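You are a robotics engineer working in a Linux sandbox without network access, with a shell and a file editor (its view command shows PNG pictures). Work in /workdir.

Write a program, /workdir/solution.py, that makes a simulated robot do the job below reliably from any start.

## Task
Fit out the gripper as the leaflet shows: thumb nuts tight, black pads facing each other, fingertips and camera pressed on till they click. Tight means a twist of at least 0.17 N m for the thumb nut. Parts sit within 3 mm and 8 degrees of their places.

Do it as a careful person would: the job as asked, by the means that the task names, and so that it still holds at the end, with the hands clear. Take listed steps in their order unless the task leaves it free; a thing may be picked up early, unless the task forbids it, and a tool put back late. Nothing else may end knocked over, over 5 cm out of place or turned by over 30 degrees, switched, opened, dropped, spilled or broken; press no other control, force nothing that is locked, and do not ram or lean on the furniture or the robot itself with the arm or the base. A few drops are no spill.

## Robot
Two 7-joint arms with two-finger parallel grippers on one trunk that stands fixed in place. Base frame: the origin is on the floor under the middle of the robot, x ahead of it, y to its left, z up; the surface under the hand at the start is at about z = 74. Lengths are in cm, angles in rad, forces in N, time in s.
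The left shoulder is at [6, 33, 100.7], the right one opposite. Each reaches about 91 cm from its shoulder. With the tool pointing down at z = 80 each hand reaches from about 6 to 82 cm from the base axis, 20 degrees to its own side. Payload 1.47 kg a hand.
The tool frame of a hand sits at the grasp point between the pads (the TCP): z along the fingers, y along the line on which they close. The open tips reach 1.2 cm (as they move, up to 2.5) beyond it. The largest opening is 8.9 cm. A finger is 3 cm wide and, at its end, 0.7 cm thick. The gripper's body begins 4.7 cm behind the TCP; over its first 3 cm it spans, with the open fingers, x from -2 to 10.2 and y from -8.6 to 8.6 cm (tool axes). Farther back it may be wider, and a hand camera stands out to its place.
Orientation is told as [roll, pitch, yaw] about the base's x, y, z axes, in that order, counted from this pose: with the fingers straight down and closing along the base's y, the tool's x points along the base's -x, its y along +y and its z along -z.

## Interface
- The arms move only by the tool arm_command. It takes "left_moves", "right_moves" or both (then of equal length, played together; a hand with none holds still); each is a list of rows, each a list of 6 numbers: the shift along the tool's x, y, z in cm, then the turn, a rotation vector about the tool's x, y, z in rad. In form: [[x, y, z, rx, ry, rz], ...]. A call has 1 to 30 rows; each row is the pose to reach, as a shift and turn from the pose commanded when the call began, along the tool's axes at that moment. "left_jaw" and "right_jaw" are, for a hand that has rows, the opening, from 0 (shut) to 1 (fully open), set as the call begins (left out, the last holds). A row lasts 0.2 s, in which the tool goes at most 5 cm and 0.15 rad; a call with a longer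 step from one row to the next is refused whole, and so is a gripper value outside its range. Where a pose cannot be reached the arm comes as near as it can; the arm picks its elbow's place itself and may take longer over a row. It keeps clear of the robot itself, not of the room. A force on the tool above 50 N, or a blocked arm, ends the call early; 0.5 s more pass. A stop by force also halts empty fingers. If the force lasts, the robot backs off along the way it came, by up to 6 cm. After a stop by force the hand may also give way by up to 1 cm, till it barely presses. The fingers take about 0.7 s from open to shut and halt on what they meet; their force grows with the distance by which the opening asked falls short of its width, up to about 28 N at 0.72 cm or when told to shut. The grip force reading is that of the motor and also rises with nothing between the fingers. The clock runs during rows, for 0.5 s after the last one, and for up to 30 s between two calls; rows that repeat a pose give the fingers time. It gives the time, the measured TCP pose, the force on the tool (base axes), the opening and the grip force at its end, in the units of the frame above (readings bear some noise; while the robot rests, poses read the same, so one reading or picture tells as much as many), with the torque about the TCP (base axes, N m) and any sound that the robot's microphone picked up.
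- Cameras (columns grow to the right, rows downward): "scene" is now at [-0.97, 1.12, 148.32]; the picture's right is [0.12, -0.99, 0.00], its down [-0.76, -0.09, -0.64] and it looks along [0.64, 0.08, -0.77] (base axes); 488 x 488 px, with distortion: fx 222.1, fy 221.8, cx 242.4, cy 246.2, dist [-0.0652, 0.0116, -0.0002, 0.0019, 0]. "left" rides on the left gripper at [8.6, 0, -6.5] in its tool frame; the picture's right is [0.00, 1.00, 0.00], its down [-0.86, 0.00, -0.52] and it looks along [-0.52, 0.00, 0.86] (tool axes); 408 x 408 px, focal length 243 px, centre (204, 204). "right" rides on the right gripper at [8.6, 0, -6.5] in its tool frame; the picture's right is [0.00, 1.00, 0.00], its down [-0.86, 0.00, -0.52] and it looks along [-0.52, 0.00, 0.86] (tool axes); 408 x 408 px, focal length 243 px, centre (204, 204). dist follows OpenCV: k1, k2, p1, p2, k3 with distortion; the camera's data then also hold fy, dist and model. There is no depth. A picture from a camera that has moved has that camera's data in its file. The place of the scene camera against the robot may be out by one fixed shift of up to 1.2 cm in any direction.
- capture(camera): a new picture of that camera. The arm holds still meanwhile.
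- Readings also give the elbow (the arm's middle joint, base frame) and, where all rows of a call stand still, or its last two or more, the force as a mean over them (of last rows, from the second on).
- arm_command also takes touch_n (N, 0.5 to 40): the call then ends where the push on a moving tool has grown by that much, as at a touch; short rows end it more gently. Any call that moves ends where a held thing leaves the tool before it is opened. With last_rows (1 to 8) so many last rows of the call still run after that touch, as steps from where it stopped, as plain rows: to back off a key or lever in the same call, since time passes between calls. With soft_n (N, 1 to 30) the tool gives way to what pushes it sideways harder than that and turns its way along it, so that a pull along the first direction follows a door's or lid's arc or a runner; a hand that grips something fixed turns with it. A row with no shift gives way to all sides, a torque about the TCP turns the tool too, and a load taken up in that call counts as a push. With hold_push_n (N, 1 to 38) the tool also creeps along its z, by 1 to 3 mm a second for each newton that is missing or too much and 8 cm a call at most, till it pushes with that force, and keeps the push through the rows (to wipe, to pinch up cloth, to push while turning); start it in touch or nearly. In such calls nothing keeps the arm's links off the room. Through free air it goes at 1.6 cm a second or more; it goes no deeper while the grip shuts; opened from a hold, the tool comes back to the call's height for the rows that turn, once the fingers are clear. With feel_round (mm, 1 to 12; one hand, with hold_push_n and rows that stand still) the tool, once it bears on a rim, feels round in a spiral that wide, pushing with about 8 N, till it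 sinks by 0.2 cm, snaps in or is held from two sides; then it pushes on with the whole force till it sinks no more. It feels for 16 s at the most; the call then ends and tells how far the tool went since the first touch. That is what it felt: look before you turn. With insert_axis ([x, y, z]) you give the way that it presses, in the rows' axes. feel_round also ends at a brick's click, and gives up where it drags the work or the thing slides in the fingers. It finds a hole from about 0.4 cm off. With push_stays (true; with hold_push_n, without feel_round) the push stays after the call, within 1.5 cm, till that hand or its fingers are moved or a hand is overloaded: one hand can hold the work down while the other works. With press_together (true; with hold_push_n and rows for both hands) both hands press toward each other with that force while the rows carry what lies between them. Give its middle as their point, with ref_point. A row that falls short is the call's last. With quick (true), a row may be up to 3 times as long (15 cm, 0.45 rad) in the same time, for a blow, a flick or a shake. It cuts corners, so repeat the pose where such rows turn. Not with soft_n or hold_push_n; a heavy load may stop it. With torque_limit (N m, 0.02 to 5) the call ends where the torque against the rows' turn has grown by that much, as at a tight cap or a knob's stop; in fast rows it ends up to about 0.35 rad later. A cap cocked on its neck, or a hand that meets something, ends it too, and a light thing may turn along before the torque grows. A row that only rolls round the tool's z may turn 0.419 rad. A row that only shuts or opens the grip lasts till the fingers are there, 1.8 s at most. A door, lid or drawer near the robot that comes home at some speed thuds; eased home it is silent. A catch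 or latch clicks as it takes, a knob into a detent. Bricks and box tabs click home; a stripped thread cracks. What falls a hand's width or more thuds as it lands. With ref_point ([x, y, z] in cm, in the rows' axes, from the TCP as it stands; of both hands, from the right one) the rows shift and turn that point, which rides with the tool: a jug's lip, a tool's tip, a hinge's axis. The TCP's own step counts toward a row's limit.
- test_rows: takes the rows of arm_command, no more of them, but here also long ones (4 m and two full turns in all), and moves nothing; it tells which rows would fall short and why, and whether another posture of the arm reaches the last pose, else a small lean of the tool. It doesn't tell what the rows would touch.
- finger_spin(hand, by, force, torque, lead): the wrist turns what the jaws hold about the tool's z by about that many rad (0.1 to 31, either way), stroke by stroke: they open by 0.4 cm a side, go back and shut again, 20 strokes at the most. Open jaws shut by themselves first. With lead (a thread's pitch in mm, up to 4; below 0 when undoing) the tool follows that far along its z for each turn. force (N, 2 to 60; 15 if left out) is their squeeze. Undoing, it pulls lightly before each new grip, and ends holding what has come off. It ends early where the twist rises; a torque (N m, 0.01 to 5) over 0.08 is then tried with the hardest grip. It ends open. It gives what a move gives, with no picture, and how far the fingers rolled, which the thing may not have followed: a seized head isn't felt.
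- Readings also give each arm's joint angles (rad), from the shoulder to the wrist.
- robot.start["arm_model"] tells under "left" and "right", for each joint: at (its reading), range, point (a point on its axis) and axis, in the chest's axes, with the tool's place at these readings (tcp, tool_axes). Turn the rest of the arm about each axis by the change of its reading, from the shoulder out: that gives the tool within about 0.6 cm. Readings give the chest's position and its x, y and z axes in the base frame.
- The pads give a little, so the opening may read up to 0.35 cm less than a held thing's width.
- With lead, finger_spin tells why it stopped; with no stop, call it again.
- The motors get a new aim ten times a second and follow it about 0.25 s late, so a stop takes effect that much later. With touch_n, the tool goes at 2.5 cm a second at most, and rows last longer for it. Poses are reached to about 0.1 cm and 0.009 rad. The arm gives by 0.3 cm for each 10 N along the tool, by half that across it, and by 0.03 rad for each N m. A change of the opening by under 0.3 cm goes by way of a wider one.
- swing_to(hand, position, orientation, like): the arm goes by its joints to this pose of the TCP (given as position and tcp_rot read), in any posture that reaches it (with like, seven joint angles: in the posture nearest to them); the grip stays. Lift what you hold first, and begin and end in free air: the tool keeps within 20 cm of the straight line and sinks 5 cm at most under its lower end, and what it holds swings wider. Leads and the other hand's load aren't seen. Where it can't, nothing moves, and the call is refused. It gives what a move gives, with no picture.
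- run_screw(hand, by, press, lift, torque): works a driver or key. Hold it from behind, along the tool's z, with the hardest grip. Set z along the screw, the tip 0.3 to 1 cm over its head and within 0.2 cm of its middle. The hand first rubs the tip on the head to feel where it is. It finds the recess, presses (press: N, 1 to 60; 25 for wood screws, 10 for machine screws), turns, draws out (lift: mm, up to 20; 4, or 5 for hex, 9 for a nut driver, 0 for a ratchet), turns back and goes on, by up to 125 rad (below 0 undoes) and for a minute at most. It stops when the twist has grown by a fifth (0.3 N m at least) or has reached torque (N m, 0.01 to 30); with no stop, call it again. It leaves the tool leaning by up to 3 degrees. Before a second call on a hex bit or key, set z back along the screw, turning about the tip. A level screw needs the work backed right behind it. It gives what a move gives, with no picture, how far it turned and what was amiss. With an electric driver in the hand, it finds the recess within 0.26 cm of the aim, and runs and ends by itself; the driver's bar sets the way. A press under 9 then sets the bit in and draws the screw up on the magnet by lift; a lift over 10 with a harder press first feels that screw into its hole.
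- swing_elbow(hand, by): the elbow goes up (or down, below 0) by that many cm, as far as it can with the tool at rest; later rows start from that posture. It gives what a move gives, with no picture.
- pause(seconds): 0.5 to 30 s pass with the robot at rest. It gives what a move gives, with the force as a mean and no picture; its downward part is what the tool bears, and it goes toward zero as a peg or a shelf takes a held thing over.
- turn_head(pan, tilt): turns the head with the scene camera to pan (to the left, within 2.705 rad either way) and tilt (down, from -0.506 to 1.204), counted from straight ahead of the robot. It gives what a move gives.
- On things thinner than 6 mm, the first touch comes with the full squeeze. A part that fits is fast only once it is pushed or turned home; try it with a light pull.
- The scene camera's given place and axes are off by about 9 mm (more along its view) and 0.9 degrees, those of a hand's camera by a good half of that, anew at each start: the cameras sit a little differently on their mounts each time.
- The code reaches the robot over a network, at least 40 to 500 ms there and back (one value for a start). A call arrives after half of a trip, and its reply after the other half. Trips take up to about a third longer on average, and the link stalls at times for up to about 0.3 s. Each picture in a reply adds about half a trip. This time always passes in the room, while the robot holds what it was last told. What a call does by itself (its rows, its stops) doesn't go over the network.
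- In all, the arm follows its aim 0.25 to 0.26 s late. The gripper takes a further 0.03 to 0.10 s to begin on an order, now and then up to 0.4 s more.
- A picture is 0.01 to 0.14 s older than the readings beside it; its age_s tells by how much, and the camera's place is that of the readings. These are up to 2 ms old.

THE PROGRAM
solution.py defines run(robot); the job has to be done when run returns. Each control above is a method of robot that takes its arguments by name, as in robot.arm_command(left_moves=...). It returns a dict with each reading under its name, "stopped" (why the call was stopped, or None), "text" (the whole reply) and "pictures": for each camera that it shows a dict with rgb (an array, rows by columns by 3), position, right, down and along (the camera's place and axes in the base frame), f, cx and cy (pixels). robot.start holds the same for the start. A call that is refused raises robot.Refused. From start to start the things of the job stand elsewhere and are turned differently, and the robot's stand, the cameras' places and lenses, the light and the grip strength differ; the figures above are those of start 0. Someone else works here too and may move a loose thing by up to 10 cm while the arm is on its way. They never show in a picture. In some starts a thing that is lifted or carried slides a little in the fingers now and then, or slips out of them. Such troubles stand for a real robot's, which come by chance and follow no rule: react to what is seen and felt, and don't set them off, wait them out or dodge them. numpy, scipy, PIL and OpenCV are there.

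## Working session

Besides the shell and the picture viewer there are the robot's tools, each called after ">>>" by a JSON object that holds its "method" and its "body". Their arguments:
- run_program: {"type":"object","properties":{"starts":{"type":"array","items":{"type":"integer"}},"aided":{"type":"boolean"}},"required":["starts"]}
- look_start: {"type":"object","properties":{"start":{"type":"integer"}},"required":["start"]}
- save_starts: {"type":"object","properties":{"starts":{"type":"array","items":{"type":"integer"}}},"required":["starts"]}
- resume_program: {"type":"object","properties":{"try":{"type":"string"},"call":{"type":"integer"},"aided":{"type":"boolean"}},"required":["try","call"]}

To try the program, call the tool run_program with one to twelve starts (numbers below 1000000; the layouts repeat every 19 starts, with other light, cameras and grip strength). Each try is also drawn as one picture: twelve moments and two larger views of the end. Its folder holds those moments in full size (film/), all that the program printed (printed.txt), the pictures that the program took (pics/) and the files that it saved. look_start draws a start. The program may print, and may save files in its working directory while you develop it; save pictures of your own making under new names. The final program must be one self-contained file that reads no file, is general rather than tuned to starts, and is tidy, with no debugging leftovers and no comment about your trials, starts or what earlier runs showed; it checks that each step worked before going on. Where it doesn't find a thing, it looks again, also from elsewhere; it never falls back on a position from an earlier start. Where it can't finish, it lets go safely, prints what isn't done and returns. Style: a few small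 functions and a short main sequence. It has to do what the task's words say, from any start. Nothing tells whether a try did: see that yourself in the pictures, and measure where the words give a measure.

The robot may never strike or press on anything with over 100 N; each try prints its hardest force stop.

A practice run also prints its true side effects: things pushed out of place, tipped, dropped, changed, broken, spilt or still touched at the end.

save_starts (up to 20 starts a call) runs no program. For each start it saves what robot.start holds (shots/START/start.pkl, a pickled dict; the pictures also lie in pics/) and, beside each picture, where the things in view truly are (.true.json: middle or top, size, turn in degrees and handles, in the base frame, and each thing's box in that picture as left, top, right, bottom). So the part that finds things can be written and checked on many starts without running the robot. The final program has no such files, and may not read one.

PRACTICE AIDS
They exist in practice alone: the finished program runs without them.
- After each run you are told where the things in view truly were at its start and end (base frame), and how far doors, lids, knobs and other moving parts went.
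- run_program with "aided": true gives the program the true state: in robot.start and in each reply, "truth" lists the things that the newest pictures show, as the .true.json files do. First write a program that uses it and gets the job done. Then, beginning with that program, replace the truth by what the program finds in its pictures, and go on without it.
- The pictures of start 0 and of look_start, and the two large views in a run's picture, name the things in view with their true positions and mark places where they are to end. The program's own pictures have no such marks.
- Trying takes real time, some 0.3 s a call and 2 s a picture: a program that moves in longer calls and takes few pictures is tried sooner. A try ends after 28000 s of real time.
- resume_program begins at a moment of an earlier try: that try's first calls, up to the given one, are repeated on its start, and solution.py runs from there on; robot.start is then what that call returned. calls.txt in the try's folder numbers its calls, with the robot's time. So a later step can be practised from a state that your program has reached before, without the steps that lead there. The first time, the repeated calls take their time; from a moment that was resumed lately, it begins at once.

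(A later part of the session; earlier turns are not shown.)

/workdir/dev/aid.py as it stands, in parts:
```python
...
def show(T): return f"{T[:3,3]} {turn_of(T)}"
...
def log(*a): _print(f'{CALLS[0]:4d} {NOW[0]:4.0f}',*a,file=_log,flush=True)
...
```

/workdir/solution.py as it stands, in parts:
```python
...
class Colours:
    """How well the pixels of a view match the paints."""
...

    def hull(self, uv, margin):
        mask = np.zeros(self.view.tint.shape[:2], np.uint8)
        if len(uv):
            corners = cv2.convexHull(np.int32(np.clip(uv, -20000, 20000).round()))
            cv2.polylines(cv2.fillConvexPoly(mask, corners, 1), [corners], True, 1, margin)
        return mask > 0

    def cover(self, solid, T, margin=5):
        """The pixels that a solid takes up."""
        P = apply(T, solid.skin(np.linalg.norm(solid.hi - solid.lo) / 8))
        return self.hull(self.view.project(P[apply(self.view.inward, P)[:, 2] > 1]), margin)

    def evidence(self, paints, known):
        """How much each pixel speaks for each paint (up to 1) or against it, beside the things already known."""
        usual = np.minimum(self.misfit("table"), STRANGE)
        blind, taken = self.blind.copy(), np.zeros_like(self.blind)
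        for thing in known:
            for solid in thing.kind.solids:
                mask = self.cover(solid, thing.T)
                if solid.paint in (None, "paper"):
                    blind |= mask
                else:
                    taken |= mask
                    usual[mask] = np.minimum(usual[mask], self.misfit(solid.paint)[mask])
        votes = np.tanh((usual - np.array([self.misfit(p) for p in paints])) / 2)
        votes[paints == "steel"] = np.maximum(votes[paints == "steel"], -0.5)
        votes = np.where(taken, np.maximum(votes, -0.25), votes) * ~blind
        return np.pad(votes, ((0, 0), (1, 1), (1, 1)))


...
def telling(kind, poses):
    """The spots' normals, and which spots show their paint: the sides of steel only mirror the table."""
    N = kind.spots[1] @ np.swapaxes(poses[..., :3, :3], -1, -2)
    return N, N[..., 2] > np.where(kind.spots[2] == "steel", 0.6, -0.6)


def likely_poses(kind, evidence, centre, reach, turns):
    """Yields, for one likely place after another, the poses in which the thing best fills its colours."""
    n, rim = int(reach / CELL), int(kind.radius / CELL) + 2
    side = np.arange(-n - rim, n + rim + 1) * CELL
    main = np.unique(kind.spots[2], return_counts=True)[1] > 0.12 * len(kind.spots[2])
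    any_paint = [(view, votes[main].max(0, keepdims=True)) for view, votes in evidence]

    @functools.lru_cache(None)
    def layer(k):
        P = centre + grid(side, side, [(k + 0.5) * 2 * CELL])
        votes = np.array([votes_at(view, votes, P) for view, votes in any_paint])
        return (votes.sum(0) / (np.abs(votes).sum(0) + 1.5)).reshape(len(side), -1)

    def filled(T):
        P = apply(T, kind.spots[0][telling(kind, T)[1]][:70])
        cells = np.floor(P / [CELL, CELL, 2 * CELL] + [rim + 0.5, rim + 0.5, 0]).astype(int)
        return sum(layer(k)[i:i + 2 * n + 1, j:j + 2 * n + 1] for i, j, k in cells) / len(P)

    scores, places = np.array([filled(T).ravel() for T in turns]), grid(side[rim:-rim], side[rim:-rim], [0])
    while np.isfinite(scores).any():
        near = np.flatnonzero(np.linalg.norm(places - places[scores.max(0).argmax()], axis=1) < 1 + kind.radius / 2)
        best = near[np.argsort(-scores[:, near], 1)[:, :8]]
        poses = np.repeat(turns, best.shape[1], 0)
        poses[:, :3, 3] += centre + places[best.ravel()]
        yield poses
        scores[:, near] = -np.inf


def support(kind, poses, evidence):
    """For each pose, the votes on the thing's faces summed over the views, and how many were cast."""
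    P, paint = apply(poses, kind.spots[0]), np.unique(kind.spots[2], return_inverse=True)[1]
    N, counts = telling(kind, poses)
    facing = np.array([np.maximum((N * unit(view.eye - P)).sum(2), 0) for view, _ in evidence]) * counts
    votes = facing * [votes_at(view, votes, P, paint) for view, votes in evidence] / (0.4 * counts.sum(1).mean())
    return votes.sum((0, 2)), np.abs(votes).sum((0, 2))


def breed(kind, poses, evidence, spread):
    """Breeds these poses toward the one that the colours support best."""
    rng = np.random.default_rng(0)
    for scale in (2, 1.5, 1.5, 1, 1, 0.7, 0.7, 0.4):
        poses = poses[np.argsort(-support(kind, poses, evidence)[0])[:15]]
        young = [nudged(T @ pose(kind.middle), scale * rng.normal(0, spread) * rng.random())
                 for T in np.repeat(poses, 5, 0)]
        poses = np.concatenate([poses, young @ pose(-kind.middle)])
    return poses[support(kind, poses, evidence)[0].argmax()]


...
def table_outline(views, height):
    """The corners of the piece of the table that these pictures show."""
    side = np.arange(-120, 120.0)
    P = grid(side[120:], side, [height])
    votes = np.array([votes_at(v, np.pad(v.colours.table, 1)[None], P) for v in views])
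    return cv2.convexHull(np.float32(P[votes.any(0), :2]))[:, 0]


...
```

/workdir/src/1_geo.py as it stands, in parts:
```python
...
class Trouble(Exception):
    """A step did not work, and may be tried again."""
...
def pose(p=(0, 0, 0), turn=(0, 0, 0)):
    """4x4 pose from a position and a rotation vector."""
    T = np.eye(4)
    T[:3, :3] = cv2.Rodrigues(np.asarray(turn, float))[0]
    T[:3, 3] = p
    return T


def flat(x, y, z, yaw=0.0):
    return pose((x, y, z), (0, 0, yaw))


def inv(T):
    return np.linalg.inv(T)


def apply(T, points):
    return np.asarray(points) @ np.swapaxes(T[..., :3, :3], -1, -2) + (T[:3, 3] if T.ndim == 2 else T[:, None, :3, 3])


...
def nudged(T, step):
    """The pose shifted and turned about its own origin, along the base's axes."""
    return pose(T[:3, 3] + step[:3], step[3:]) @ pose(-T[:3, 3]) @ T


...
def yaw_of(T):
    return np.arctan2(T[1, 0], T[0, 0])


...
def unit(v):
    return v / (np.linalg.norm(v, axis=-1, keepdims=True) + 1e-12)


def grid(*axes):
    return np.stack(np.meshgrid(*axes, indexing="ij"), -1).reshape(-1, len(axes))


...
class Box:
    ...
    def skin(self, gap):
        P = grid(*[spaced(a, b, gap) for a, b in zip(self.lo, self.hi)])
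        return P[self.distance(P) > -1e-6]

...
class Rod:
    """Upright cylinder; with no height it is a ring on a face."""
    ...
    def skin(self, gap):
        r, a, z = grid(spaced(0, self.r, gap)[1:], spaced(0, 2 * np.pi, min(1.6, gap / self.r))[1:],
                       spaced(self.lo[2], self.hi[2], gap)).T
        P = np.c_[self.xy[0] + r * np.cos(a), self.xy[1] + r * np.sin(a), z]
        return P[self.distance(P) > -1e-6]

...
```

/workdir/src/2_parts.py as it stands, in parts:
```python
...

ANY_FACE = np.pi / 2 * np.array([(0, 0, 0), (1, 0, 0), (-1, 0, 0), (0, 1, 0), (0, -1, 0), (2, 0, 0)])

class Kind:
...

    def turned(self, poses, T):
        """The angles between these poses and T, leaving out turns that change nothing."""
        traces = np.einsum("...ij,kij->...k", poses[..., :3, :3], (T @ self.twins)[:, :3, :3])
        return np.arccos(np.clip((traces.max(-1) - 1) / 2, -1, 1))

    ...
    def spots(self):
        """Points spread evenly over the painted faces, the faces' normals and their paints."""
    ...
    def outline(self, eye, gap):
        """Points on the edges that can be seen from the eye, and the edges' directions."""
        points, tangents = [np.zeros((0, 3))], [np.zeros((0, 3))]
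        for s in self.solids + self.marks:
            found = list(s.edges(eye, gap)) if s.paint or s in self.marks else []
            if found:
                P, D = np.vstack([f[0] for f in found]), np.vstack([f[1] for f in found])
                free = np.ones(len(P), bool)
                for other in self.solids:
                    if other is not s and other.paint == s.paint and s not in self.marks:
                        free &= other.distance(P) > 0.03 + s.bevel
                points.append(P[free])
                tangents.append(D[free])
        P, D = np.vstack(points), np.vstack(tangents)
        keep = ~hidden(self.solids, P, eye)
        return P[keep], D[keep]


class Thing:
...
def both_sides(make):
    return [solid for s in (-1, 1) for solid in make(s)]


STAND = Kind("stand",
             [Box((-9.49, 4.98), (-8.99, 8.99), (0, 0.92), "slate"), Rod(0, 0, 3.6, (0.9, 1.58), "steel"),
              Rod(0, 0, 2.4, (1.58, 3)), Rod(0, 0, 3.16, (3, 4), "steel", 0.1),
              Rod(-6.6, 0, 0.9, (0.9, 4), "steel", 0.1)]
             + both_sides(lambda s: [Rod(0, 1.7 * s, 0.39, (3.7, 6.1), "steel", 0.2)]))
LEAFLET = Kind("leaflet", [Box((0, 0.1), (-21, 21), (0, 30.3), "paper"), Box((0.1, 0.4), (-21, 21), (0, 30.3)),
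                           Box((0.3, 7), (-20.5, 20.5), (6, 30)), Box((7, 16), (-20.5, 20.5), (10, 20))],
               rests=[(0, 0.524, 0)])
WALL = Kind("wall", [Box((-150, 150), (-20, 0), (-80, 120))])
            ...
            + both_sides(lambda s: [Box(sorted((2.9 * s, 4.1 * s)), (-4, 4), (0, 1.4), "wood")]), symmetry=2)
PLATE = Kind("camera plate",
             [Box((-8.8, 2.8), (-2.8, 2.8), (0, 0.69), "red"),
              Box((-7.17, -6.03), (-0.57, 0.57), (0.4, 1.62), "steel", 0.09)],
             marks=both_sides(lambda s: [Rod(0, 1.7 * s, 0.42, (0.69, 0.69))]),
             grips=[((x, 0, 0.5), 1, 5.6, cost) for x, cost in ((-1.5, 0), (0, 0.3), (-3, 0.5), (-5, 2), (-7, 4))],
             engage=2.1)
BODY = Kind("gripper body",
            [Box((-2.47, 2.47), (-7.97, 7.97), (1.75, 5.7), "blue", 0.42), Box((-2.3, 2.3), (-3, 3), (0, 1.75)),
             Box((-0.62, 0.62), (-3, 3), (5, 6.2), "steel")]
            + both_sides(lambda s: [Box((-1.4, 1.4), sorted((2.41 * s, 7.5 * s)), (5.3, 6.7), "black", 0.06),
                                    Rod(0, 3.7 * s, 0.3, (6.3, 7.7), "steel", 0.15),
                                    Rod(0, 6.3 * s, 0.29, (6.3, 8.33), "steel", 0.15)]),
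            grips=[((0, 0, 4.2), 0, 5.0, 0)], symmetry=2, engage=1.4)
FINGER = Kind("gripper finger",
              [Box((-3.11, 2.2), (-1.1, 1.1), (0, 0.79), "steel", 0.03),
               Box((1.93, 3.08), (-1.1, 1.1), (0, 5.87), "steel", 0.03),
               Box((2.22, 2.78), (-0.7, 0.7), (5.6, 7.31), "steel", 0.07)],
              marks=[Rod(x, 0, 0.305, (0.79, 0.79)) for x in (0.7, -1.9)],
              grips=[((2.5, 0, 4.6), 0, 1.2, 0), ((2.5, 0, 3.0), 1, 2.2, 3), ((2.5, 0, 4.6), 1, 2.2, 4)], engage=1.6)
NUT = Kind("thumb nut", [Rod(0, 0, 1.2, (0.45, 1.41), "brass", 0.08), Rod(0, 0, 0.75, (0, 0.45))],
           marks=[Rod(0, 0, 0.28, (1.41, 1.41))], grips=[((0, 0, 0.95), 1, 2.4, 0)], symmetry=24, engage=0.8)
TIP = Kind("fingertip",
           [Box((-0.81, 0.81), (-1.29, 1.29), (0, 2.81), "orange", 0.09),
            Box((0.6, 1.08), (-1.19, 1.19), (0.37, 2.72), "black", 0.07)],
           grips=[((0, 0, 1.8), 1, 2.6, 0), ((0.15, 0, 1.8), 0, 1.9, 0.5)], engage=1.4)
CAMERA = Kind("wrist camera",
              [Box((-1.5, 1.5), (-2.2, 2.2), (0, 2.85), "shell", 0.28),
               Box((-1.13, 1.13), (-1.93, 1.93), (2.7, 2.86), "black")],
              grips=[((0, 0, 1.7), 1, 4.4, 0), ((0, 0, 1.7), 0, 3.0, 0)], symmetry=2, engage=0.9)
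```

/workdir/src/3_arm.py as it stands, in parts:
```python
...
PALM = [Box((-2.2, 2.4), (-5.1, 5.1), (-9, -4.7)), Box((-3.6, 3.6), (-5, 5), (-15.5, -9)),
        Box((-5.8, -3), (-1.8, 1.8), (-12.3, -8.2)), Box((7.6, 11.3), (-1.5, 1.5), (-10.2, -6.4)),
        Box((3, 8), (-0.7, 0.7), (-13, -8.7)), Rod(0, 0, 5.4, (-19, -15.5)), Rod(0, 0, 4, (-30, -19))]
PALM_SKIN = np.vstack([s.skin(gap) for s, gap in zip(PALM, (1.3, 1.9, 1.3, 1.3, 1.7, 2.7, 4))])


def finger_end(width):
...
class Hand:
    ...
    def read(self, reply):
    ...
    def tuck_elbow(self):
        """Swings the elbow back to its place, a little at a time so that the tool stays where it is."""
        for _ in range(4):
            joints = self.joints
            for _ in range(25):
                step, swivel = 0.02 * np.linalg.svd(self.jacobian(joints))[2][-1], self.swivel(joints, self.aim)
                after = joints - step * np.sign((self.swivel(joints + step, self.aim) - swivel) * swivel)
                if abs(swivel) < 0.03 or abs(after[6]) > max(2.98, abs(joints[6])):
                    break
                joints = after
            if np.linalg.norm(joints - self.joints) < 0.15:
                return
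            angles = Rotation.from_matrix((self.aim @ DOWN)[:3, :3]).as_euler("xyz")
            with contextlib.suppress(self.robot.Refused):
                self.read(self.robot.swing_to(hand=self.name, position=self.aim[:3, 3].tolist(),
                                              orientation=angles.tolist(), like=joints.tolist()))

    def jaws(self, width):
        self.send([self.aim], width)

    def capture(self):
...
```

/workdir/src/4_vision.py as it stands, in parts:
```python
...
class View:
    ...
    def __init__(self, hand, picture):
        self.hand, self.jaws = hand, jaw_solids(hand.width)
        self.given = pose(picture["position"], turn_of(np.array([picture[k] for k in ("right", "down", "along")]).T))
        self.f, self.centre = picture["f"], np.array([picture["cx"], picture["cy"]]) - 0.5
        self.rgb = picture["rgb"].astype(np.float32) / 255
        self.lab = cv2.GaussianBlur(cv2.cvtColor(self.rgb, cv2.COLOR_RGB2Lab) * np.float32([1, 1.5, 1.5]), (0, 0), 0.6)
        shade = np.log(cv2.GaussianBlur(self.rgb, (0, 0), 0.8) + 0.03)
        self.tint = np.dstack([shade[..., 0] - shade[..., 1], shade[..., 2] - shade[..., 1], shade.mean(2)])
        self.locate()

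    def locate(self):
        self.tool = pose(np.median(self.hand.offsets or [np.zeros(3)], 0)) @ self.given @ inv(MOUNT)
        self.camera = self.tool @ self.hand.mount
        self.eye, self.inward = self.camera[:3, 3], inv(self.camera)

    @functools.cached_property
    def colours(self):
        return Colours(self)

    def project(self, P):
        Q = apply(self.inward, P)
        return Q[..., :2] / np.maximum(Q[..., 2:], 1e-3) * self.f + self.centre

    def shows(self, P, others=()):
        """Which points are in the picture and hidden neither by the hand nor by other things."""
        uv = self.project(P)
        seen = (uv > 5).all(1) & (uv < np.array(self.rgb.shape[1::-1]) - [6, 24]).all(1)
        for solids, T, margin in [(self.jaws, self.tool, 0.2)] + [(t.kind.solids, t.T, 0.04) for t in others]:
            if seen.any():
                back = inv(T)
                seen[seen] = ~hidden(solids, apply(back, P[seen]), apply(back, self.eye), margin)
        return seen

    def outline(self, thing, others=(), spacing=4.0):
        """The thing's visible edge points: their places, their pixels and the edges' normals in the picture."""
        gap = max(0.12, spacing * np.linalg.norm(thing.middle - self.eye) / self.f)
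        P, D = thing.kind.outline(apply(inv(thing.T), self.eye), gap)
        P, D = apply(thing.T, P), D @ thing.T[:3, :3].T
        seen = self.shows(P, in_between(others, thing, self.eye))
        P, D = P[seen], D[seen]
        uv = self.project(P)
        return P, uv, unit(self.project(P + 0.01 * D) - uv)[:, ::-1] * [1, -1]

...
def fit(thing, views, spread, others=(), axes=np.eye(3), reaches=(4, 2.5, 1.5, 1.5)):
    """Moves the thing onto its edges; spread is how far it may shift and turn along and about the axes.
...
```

```bash
cd /workdir; cp -r src tmp/src_v4; python3 - <<'E'
import re
def sub(f,a,b,n=1):
    s=open(f).read(); assert s.count(a)>=1,(f,a); open(f,'w').write(s.replace(a,b) if n==0 else s.replace(a,b,n))
f='src/2_parts.py'
s=open(f).read()
a=s.index('ANY_FACE ='); b=s.index('    def turned(')
s=s[:a]+'''QUARTER = np.pi / 2


class Kind:
    """The shape of a thing, standing upright on z = 0, and how it is held and fitted.

    marks, sockets: outlines on its upper faces and on its underside; symmetry: equal looks per full turn;
    grips: (middle, axis along which the jaws close, width, cost); engage: how far it sinks over its pins;
    sides, backs: quarter turns about x and y in which it can lie, and from which one or two moves right it;
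    steady: the tilt from which it settles by itself.
    """

    def __init__(self, name, solids, marks=(), sockets=(), symmetry=1, grips=(), engage=0.0,
                 upright=(0, 0), sides=(), backs=(), steady=0.25):
        self.name, self.solids, self.marks, self.sockets = name, solids, list(marks), list(sockets)
        self.grips, self.engage, self.steady = grips, engage, steady
        self.twins = np.array([flat(0, 0, 0, 2 * np.pi * k / symmetry) for k in range(symmetry)])
        lo, hi = np.min([s.lo for s in solids], 0), np.max([s.hi for s in solids], 0)
        self.bounds = Box(*zip(lo, hi))
        self.middle, self.radius = (lo + hi) / 2, np.linalg.norm(hi - lo) / 2
        self.skin = np.vstack([s.skin(max(0.7, self.radius / 8)) for s in solids])
        turns = [pose(turn=(x * QUARTER, y * QUARTER, 0)) for x, y in (upright, *sides, *backs)]
        self.rests = np.array([self.resting(T) for T in turns])
        self.moves = np.array([0] + [1] * len(sides) + [2] * len(backs))

    def lowest(self, T):
        return apply(T, self.skin)[:, 2].min()

    def resting(self, T):
        """The thing turned like this, with its middle over the origin and its lowest point at z = 0."""
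        return pose(-np.r_[apply(T, self.middle)[:2], self.lowest(T)]) @ T

    def nearest_rest(self, T):
        """The number of the rest that is nearest to this pose, and that rest as this pose would come to it."""
        rests = self.rests[:, None] @ self.twins
        k, twin = np.unravel_index((rests[..., 2, :3] @ T[2, :3]).argmax(), rests.shape[:2])
        return k, rests[k, twin]

    def settled(self, T, floor):
        rest = self.nearest_rest(T)[1]
        return flat(*apply(T, self.middle)[:2], floor, yaw_of(T @ inv(rest))) @ rest

    def moves_to_right(self, T):
        return self.moves[self.nearest_rest(T)[0]]

'''+s[b:]
s=s.replace('''        for s in self.solids + self.marks:
            found = list(s.edges(eye, gap)) if s.paint or s in self.marks else []
            if found:
                P, D = np.vstack([f[0] for f in found]), np.vstack([f[1] for f in found])
                free = np.ones(len(P), bool)
                for other in self.solids:
                    if other is not s and other.paint == s.paint and s not in self.marks:
''','''        for s in [s for s in self.solids if s.paint] + self.marks + (self.sockets if eye[2] < -2 else []):
            found = list(s.edges(eye, gap))
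            if found:
                P, D = np.vstack([f[0] for f in found]), np.vstack([f[1] for f in found])
                free = np.ones(len(P), bool)
                for other in self.solids:
                    if other is not s and s.paint and other.paint == s.paint:
''')
s=s.replace("rests=[(0, 0.524, 0)])","upright=(0, 1 / 3))")
a=s.index('PLATE = Kind')
s=s[:a]+'''PLATE = Kind("camera plate",
             [Box((-8.8, 2.8), (-2.8, 2.8), (0, 0.69), "red"),
              Box((-7.17, -6.03), (-0.57, 0.57), (0.4, 1.62), "steel", 0.09)],
             marks=both_sides(lambda s: [Rod(0, 1.7 * s, 0.42, (0.69, 0.69))]),
             sockets=both_sides(lambda s: [Rod(0, 1.7 * s, 0.42, (0, 0))]),
             grips=[((x, 0, 0.5), 1, 5.6, cost) for x, cost in ((-1.5, 0), (0, 0.3), (-3, 0.5), (-5, 2), (-7, 4))],
             engage=2.1, sides=[(0, -1.93)], steady=1.1)
BODY = Kind("gripper body",
            [Box((-2.47, 2.47), (-7.97, 7.97), (1.75, 5.7), "blue", 0.42), Box((-2.3, 2.3), (-3, 3), (0, 1.75)),
             Box((-0.62, 0.62), (-3, 3), (5, 6.2), "steel")]
            + both_sides(lambda s: [Box((-1.4, 1.4), sorted((2.41 * s, 7.5 * s)), (5.3, 6.7), "black", 0.06),
                                    Rod(0, 3.7 * s, 0.3, (6.3, 7.7), "steel", 0.15),
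                                    Rod(0, 6.3 * s, 0.29, (6.3, 8.33), "steel", 0.15)]),
            symmetry=2, grips=[((0, 0, 4.2), 0, 5.0, 0), ((0, 0, 3.25), 2, 6.45, 2)],
            engage=1.4, sides=[(1, 0)], backs=[(0, 1)], steady=0.05)
FINGER = Kind("gripper finger",
              [Box((-3.11, 2.2), (-1.1, 1.1), (0, 0.79), "steel", 0.03),
               Box((1.93, 3.08), (-1.1, 1.1), (0, 5.87), "steel", 0.03),
               Box((2.22, 2.78), (-0.7, 0.7), (5.6, 7.31), "steel", 0.07)],
              marks=[Rod(x, 0, 0.305, (0.79, 0.79)) for x in (0.7, -1.9)],
              grips=[((2.5, 0, 4.6), 0, 1.2, 0), ((2.5, 0, 3.0), 1, 2.2, 3), ((2.5, 0, 4.6), 1, 2.2, 4),
                     ((-1, 0, 0.4), 2, 0.8, 4)],
              engage=1.6, sides=[(1, 0), (-1, 0), (0, 1), (0, -1.436)], steady=0.15)
NUT = Kind("thumb nut", [Rod(0, 0, 1.2, (0.45, 1.41), "brass", 0.08), Rod(0, 0, 0.75, (0, 0.45))],
           marks=[Rod(0, 0, 0.28, (1.41, 1.41))], sockets=[Rod(0, 0, 0.75, (0, 0.45)), Rod(0, 0, 0.28, (0, 0))],
           symmetry=24, grips=[((0, 0, 0.95), 1, 2.4, 0), ((0, 0, 0.7), 2, 1.4, 2)],
           engage=0.8, sides=[(0, 1)], backs=[(2, 0)], steady=0.35)
TIP = Kind("fingertip",
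           [Box((-0.81, 0.81), (-1.29, 1.29), (0, 2.81), "orange", 0.09),
            Box((0.6, 1.08), (-1.19, 1.19), (0.37, 2.72), "black", 0.07)],
           sockets=[Box((-0.33, 0.33), (-0.75, 0.75), (0, 0))],
           grips=[((0, 0, 1.8), 1, 2.6, 0), ((0.15, 0, 1.8), 0, 1.9, 0.5), ((0, 0, 1.4), 2, 2.8, 2)],
           engage=1.4, sides=[(1, 0), (-1, 0), (0, 1), (0, -1)], backs=[(2, 0)])
CAMERA = Kind("wrist camera",
              [Box((-1.5, 1.5), (-2.2, 2.2), (0, 2.85), "shell", 0.28),
               Box((-1.13, 1.13), (-1.93, 1.93), (2.7, 2.86), "black")],
              sockets=[Box((-0.6, 0.6), (-0.6, 0.6), (0, 0))],
              symmetry=2, grips=[((0, 0, 1.7), 1, 4.4, 0), ((0, 0, 1.7), 0, 3.0, 0), ((0, 0, 1.4), 2, 2.85, 2)],
              engage=0.9, sides=[(1, 0), (0, 1)], backs=[(2, 0)])


'''
open(f,'w').write(s)

f='src/3_arm.py'
sub(f,'''2.7, 4))])
''','''2.7, 4))])
PALM_CORNERS = np.vstack([s.skin(12) for s in PALM])
''')
sub(f,'''                                              orientation=angles.tolist(), like=joints.tolist()))
''','''                                              orientation=angles.tolist(), like=joints.tolist()))
                if self.reply["stopped"]:
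                    self.aim = self.at
                    raise Trouble(f"the {self.name} arm was stopped")
''')
f='src/4_vision.py'
s=open(f).read()
a=s.index('        self.rgb = picture'); b=s.index('        self.locate()')
s=s[:a]+'''        rgb = picture["rgb"].astype(np.float32) / 255
        self.lab = cv2.GaussianBlur(cv2.cvtColor(rgb, cv2.COLOR_RGB2Lab) * np.float32([1, 1.5, 1.5]), (0, 0), 0.6)
        shade = np.log(cv2.GaussianBlur(rgb, (0, 0), 0.8) + 0.03)
        self.tint = np.float16(np.dstack([shade[..., 0] - shade[..., 1], shade[..., 2] - shade[..., 1], shade.mean(2)]))
        self.glare = rgb.max(2) > 0.93
'''+s[b:]
s=s.replace('''    @functools.cached_property
    def colours(self):
        return Colours(self)

''','').replace("np.array(self.rgb.shape[1::-1])","np.array(self.glare.shape[::-1])")
s=s.replace('''    def outline(self, thing, others=(), spacing=4.0):''','''    def hull(self, uv, margin):
        mask = np.zeros(self.glare.shape, np.uint8)
        if len(uv):
            corners = cv2.convexHull(np.int32(np.clip(uv, -20000, 20000).round()))
            cv2.polylines(cv2.fillConvexPoly(mask, corners, 1), [corners], True, 1, margin)
        return mask > 0

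    def cover(self, solid, T, margin=5):
        """The pixels that a solid takes up."""
        P = apply(T, solid.skin(np.linalg.norm(solid.hi - solid.lo) / 8))
        return self.hull(self.project(P[apply(self.inward, P)[:, 2] > 1]), margin)

    @functools.cached_property
    def table(self):
        """The pixels of the bare table, their tint, and the pixels that lie off the table or on the jaws."""
        hand, tint = self.hand, np.float32(self.tint)
        if hand.table_tint is None:
            hand.table_tint = np.median(tint[:len(tint) // 2], (0, 1))
        jaws = np.any([self.cover(s, self.tool, 15) for s in self.jaws], 0)
        bare = (np.abs(tint - hand.table_tint)[..., :2].max(2) < 0.03) & ~jaws
        bare = cv2.erode(bare.astype(np.uint8), np.ones((7, 7))) > 0
        blind = jaws | ~self.hull(np.argwhere(bare)[:, ::-1], 3)
        return bare, np.median(tint[bare], 0) if bare.any() else hand.table_tint, blind

    def outline(self, thing, others=(), spacing=4.0):''')
open(f,'w').write(s)
E
cat > src/5_find.py <<'E'
# ---------------------------------------------------------------- finding things

# log(red / green), log(blue / green) and log(brightness), less those of the table: mean and spread
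PAINTS = {"table": ((0, 0, 0), (0.012, 0.014, 0.15)), "slate": ((0.08, 0.16, -0.42), (0.02, 0.025, 0.18)),
          "steel": ((0.075, 0.09, -0.1), (0.035, 0.04, 0.3)), "paper": ((0.11, 0.08, 0.3), (0.02, 0.02, 0.15)),
          "red": ((0.88, 0.06, -0.35), (0.16, 0.05, 0.25)), "blue": ((-0.13, 0.36, -0.6), (0.07, 0.1, 0.3)),
          "black": ((0.09, 0.09, -1.15), (0.06, 0.08, 0.35)), "brass": ((0.33, -0.8, -0.58), (0.06, 0.15, 0.3)),
          "orange": ((0.73, -0.64, -0.63), (0.07, 0.16, 0.35)), "wood": ((0.3, -0.21, -0.25), (0.04, 0.06, 0.4)),
          "shell": ((0.08, 0.11, -0.35), (0.025, 0.04, 0.35))}
DARKEST = np.float32([-9, -9, -1.35])
STRANGE = -1.5  # the misfit beyond which a pixel is taken for something else
SURE, FAIR = 1.1, 0.9  # merits of a match
CELL = 0.5
ON_FLOOR = (0.6, 0.6, 0.03, 1e-5, 1e-5, 0.15)
ANYHOW = (0.6, 0.6, 0.6, 0.15, 0.15, 0.15)
FLIPS = QUARTER * np.array([(0, 0, 2), (2, 0, 0), (0, 2, 0), (1, 0, 0), (-1, 0, 0), (0, 1, 0), (0, -1, 0)])

# What is looked for: its kind, the height that it lies at, the things already known, and (view, votes) pairs
Search = collections.namedtuple("Search", "kind floor known evidence")


def misfit(tint, paint):
    mean, spread = np.float32(PAINTS[paint])
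    blend = np.clip(tint @ (mean / spread ** 2) / (np.sum((mean / spread) ** 2) + 1e-6), 0.6, 1)
    return 4 * np.log1p((((tint - blend[..., None] * mean) / spread) ** 2).sum(-1) / 5) + np.log(spread).sum()


def votes_for(paints, view, known):
    """How much each pixel speaks for each paint (up to 1) or against it, beside the things already known."""
    _, table_tint, blind = view.table
    tint = np.maximum(np.float32(view.tint) - table_tint, DARKEST)
    usual, taken = np.minimum(misfit(tint, "table"), STRANGE), np.zeros_like(blind)
    for thing in known:
        for solid in thing.kind.solids:
            mask = view.cover(solid, thing.T)
            if solid.paint in (None, "paper"):
                blind = blind | mask
            else:
                taken |= mask
                usual[mask] = np.minimum(usual[mask], misfit(tint[mask], solid.paint))
    votes = np.tanh((usual - np.array([misfit(tint, paint) for paint in paints])) / 2)
    glare = view.glare & (tint[..., 2] > 0.05) & ~taken
    for metal, least in (("steel", -0.5), ("brass", -1)):
        votes[paints == metal] = np.maximum(votes[paints == metal], np.where(glare, 0.5, least))
    votes = np.where(taken, np.maximum(votes, -0.25), votes) * ~blind
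    return np.pad(np.float16(votes), ((0, 0), (1, 1), (1, 1)))


def search_for(kind, floor, known, views):
    return Search(kind, floor, known, [(view, votes_for(np.unique(kind.spots[2]), view, known)) for view in views])


def votes_at(view, votes, P, paint=0):
    u, v = np.moveaxis(np.clip(view.project(P) + 1.5, 0, np.array(votes.shape[:0:-1]) - 1).astype(int), -1, 0)
    return np.float32(votes[paint, v, u])


def telling(kind, poses):
    """The spots' normals, and which spots show their paint: the sides of steel only mirror the table."""
    N = kind.spots[1] @ np.swapaxes(poses[..., :3, :3], -1, -2)
    return N, N[..., 2] > np.where(kind.spots[2] == "steel", 0.6, -0.6)


def likely_poses(search, centre, reach, turns):
    """Yields, for one likely place after another, the poses in which the thing best fills its colours."""
    kind, centre = search.kind, np.r_[centre[:2], search.floor]
    n, rim = int(reach / CELL), int(kind.radius / CELL) + 2
    side = np.arange(-n - rim, n + rim + 1) * CELL
    main = np.unique(kind.spots[2], return_counts=True)[1] > 0.12 * len(kind.spots[2])
    any_paint = [(view, votes[main].max(0, keepdims=True)) for view, votes in search.evidence]

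    @functools.lru_cache(None)
    def layer(k):
        P = centre + grid(side, side, [(k + 0.5) * 2 * CELL])
        votes = np.array([votes_at(view, votes, P) for view, votes in any_paint])
        return (votes.sum(0) / (np.abs(votes).sum(0) + 1.5)).reshape(len(side), -1)

    def filled(T):
        P = apply(T, kind.spots[0][telling(kind, T)[1]][:70])
        cells = np.floor(P / [CELL, CELL, 2 * CELL] + [rim + 0.5, rim + 0.5, 0]).astype(int)
        return sum(layer(k)[i:i + 2 * n + 1, j:j + 2 * n + 1] for i, j, k in cells) / len(P)

    scores, places = np.array([filled(T).ravel() for T in turns]), grid(side[rim:-rim], side[rim:-rim], [0])
    while np.isfinite(scores).any():
        near = np.flatnonzero(np.linalg.norm(places - places[scores.max(0).argmax()], axis=1) < 1 + kind.radius / 2)
        best = near[np.argsort(-scores[:, near], 1)[:, :8]]
        poses = np.repeat(turns, best.shape[1], 0)
        poses[:, :3, 3] += centre + places[best.ravel()]
        yield poses
        scores[:, near] = -np.inf


def support(search, poses):
    """For each pose, the votes on the thing's faces summed over the views, and how many were cast."""
    kind = search.kind
    P, paint = apply(poses, kind.spots[0]), np.unique(kind.spots[2], return_inverse=True)[1]
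    N, counts = telling(kind, poses)
    total, cast = np.zeros((2, len(poses)))
    for view, votes in search.evidence:
        votes = np.maximum((N * unit(view.eye - P)).sum(2), 0) * counts * votes_at(view, votes, P, paint)
        total, cast = total + votes.sum(1), cast + np.abs(votes).sum(1)
    return np.array([total, cast]) / (0.4 * counts.sum(1).mean())


def breed(search, poses, spread):
    """Breeds these poses toward the one that the colours support best."""
    rng, middle = np.random.default_rng(0), pose(search.kind.middle)
    for scale in (2, 1.5, 1.5, 1, 1, 0.7, 0.7, 0.4):
        poses = poses[np.argsort(-support(search, poses)[0])[:15]]
        young = [nudged(T @ middle, scale * rng.normal(0, spread) * rng.random()) for T in np.repeat(poses, 5, 0)]
        poses = np.concatenate([poses, young @ inv(middle)])
    return poses[support(search, poses)[0].argmax()]


def flipped(thing, turn):
    """The thing's pose after a turn about the middle of its first solid."""
    middle = (thing.kind.solids[0].lo + thing.kind.solids[0].hi) / 2
    return thing.T @ pose(middle, turn) @ pose(-middle)


def judged(search, T, spread):
    """Fits the thing from this pose on; gives its merit, by edges, colours and likelihood, and the thing."""
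    thing = Thing(search.kind, T)
    edges = fit(thing, [view for view, _ in search.evidence], spread, search.known, reaches=(6, 4, 2.5, 1.5, 1.5))
    votes, cast = support(search, thing.T[None])[:, 0]
    sunk = max(0, search.floor - thing.kind.lowest(thing.T) - 0.1)
    unlikely = 0.12 * (spread is ANYHOW) + sunk + 0.015 * thing.kind.moves_to_right(thing.T)
    return edges + 0.7 * votes / (cast + 0.5) - unlikely, thing


def best_of(matches):
    return max(matches, key=lambda match: match[0], default=(0.0, None))


def best_at(search, poses, flips):
    """The best match among the turns that are likely at one place, and among those that look much like it."""
    kind, middle = search.kind, apply(poses[0], search.kind.middle)
    evidence = [e for e in search.evidence if e[0].shows(apply(poses[0], kind.spots[0][:30]), search.known).any()]
    search = search._replace(evidence=sorted(evidence, key=lambda e: np.linalg.norm(e[0].eye - middle))[:9])
    scores, matches = support(search, poses)[0], []
    least = max(0.6 * scores.max(), 0.1)
    while scores.max() > least and len(matches) < 8 and best_of(matches)[0] < 1.35:
        alike = kind.turned(poses, poses[scores.argmax()]) < 0.7
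        scores[alike] = 0
        matches += [judged(search, breed(search, poses[alike], spread), spread)
                    for spread in ((ON_FLOOR, ANYHOW) if kind.grips else (ON_FLOOR,))]
    seen = []
    while best_of(matches)[0] > 0.3 and best_of(matches)[1] not in seen and len(seen) < 3:
        seen.append(best_of(matches)[1])
        for T in [flipped(seen[-1], turn) for turn in flips]:
            matches.append(judged(search, kind.settled(T, search.floor), ON_FLOOR))
            matches += [judged(search, T, ANYHOW)] if kind.grips else []
    return best_of(matches)


def find(search, centre, reach, fallen=False):
    """The best match round a point: its merit, and the thing or None."""
    kind, matches = search.kind, []
    yaws = np.radians(np.arange(-45, 46, 9) if kind is LEAFLET else np.arange(0, 360, 15))
    turns = np.array([flat(0, 0, 0, yaw) @ rest for rest in kind.rests[:None if fallen else 1] for yaw in yaws])
    flips = FLIPS if fallen and kind.grips else FLIPS[:kind in (STAND, PLATE, TIP)]
    for poses in itertools.islice(likely_poses(search, centre, reach, turns), 6):
        matches.append(best_at(search, poses, flips))
        if matches[-1][0] > SURE:
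            break
    return best_of(matches)


def refit(search, T):
    """The best match at a known place, with the thing flat on the floor or else as it was."""
    return best_of([judged(search, search.kind.settled(T, search.floor), ON_FLOOR), judged(search, T, ANYHOW)])


def table_outline(views, height):
    """The corners of the piece of the table that these pictures show."""
    side = np.arange(-120, 120.0)
    P = grid(side[120:], side, [height])
    votes = np.array([votes_at(view, np.pad(view.table[0], 1)[None], P) for view in views])
    return cv2.convexHull(np.float32(P[votes.any(0), :2]))[:, 0]


E
cat dev/t8.py dev/ds.py dev/t6.py dev/t17.py; ls tmp | head -50
```

```text
from ds import *
def err(t,ref):
    c=[(np.linalg.norm(r.middle-t.middle),min(apart(t.T@S,r.T)[1] for S in t.kind.twins)) for r in ref if r.kind is t.kind]
    return min(c) if c else (-1,-1)
def rep(t,ref):
    kind=t.kind; e=err(t,ref); tol=2.5 if kind in(STAND,LEAFLET) else .3
    return f"{kind.name.split()[-1][:4]} {t.dbg[0]:.2f}/{t.dbg[1]:.2f}{'*'*(t.dbg[3]>0)}"+(f" !!{e[0]:.1f},{np.degrees(e[1]):.0f}" if e[0]>tol or e[1]>.07 and kind is not NUT else '')
if __name__=='__main__':
  for s in map(int,sys.argv[1:]):
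    w,first,views=dataset(RUNS[s],False); ref=w.things; C=np.array([65,0,74.]); t0=time.time(); known=[]; out=[]
    for v in first: v.colours
    lf=[t for n,k,r in pickle.load(open(RUNS[s]+'/log.pkl','rb')) for t in r.get('truth',[]) if 'leaf' in t['name']][0]; ref[1].T=flat(*lf['centre'][:2],74,np.radians(lf['yaw']+90))@pose((-9.65,0,0),(0,.524,0))
    st=find(STAND,first,[],C,45); out+=[rep(st,ref)]; lf=find(LEAFLET,first,[st],C,55); out+=[rep(lf,ref) if lf else 'LF NONE','w%.0f/%.0f'%(table_outline(first,74)[:,1].min()-ref[0].T[1,3],table_outline(views,74)[:,1].min()-ref[0].T[1,3]),'|']
    views=first+views
    st=find(STAND,views,[],st.middle*[1,1,0]+[0,0,74],8); out+=[rep(st,ref)]; q=calibrate(w.hands,st,views,[]); out+=[f'cal {q:.2f} {err(st,ref)[0]:.2f}']; known=[st]; C[2]=st.T[2,3]
    for kind in (LEAFLET,BODY,PLATE,REST,CAMERA,TIP,TIP,NUT,NUT,FINGER,FINGER):
        t=find(kind,views,known,C,50)
        if t is None: out.append(kind.name+' NONE'); continue
        known.append(t); 
        if '!!' in rep(t,ref) or t.dbg[0]+.7*t.dbg[1]<1.15: out.append(rep(t,ref))
    print(s,round(time.time()-t0),' '.join(out),flush=True)
    pickle.dump([(t.kind.name,t.T) for t in known],open(f'/workdir/tmp/found{s}.pkl','wb'))
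from lib import *
RUNS=sorted(glob.glob('/workdir/runs/02[12]_start*'),key=lambda r:int(r.split('start')[1])%19)
def dataset(run,calibrated=True):
    w=load_state(run+'/state_survey.pkl'); VL=pickle.load(open(run+'/views.pkl','rb'))
    files=sorted(f for f in glob.glob(run+'/pics/*.png') if '/000_' not in f); H={h.name:h for h in w.hands}
    if not calibrated:
        for h in w.hands: h.mount=MOUNT
    first=[load_view(H[n],f'{run}/pics/000_{n}.png') for n in H]
    return w,first,[load_view(H[r['hand']],f,r['width']) for r,f in zip(VL,files)]
from lib import *
def goals_for(S):
    B=S@flat(0,0,4.7); F=[B@flat(0,4.4*s,6.7,-s*np.pi/2) for s in(1,-1)]
    return [(PLATE,[S@flat(0,0,4)]),(BODY,B@BODY.twins)]+[(FINGER,[f]) for f in F]+[(NUT,B@flat(0,6.3*s,7.5)@NUT.twins) for s in(1,-1)]+[(TIP,[f@flat(2.5,0,5.9)]) for f in F]+[(CAMERA,S@flat(-6.6,0,4.7)@CAMERA.twins)]
def real_world(s):
    w=kin_world(s); f=[Thing(KINDS[n],T) for n,T in pickle.load(open(f'/workdir/tmp/found{s}.pkl','rb'))]
    if s==18: f=[t for t in f if t.kind is not FINGER]+[t for t in w.things if t.kind is FINGER]
    w.things=f+[w.things[2]]
    for t in w.things: t.fixed=not t.kind.grips
    return w
if __name__=='__main__':
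  for s in map(int,sys.argv[1:]):
    w=real_world(s); S=w.things[0].T; out=[]; t0=time.time()
    for kind,goals in goals_for(S):
        ps=[(plan_move(w,t,goals),t) for t in w.all(kind,False)]
        if not ps: out.append('-'); continue
        p,t=min(ps,key=lambda p:p[0].cost if p[0] else 99)
        if p: out.append(f"{kind.name.split()[-1][:3]} {p.hand.name[0]}{p.cost:.0f}({np.degrees(np.linalg.norm(spin_and_lean(p.start@p.grasp)[1])):.0f})"); w.busy=p.hand
        else: out.append(kind.name.split()[-1][:3]+' NONE%s'%t.middle[:2].round())
        t.T=goals[0]; t.fixed=True
    print(s,' '.join(out),round(time.time()-t0),flush=True)
from ds import *
import resource
def mem(tag): print(tag,resource.getrusage(resource.RUSAGE_SELF).ru_maxrss//1024,round(time.process_time(),1),flush=True)
w,first,views=dataset(RUNS[1]); views=first+views; mem('load'); known=w.things[:1]; C=np.array([65,0,74.])
for kind in (LEAFLET,BODY,PLATE,REST,CAMERA,TIP,TIP):
    m,t=find(kind,views,known,C,50); known.append(t); mem(f'{kind.name} {m:.2f}')
m,t=find(TIP,views,known[:-1],w.spot(t.middle),5,True); mem(f'fallen {m:.2f}')
a.png
b.png
col.pkl
found0.pkl
found1.pkl
found10.pkl
found11.pkl
found12.pkl
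found13.pkl
found14.pkl
found15.pkl
found16.pkl
found17.pkl
found18.pkl
found2.pkl
found3.pkl
found4.pkl
found5.pkl
found6.pkl
found7.pkl
found8.pkl
found9.pkl
m.png
m.py
o1
o2
p0.txt
p1.txt
par.pkl
par2.pkl
par3.pkl
q.py
src_v3
src_v4
stands.pkl
```

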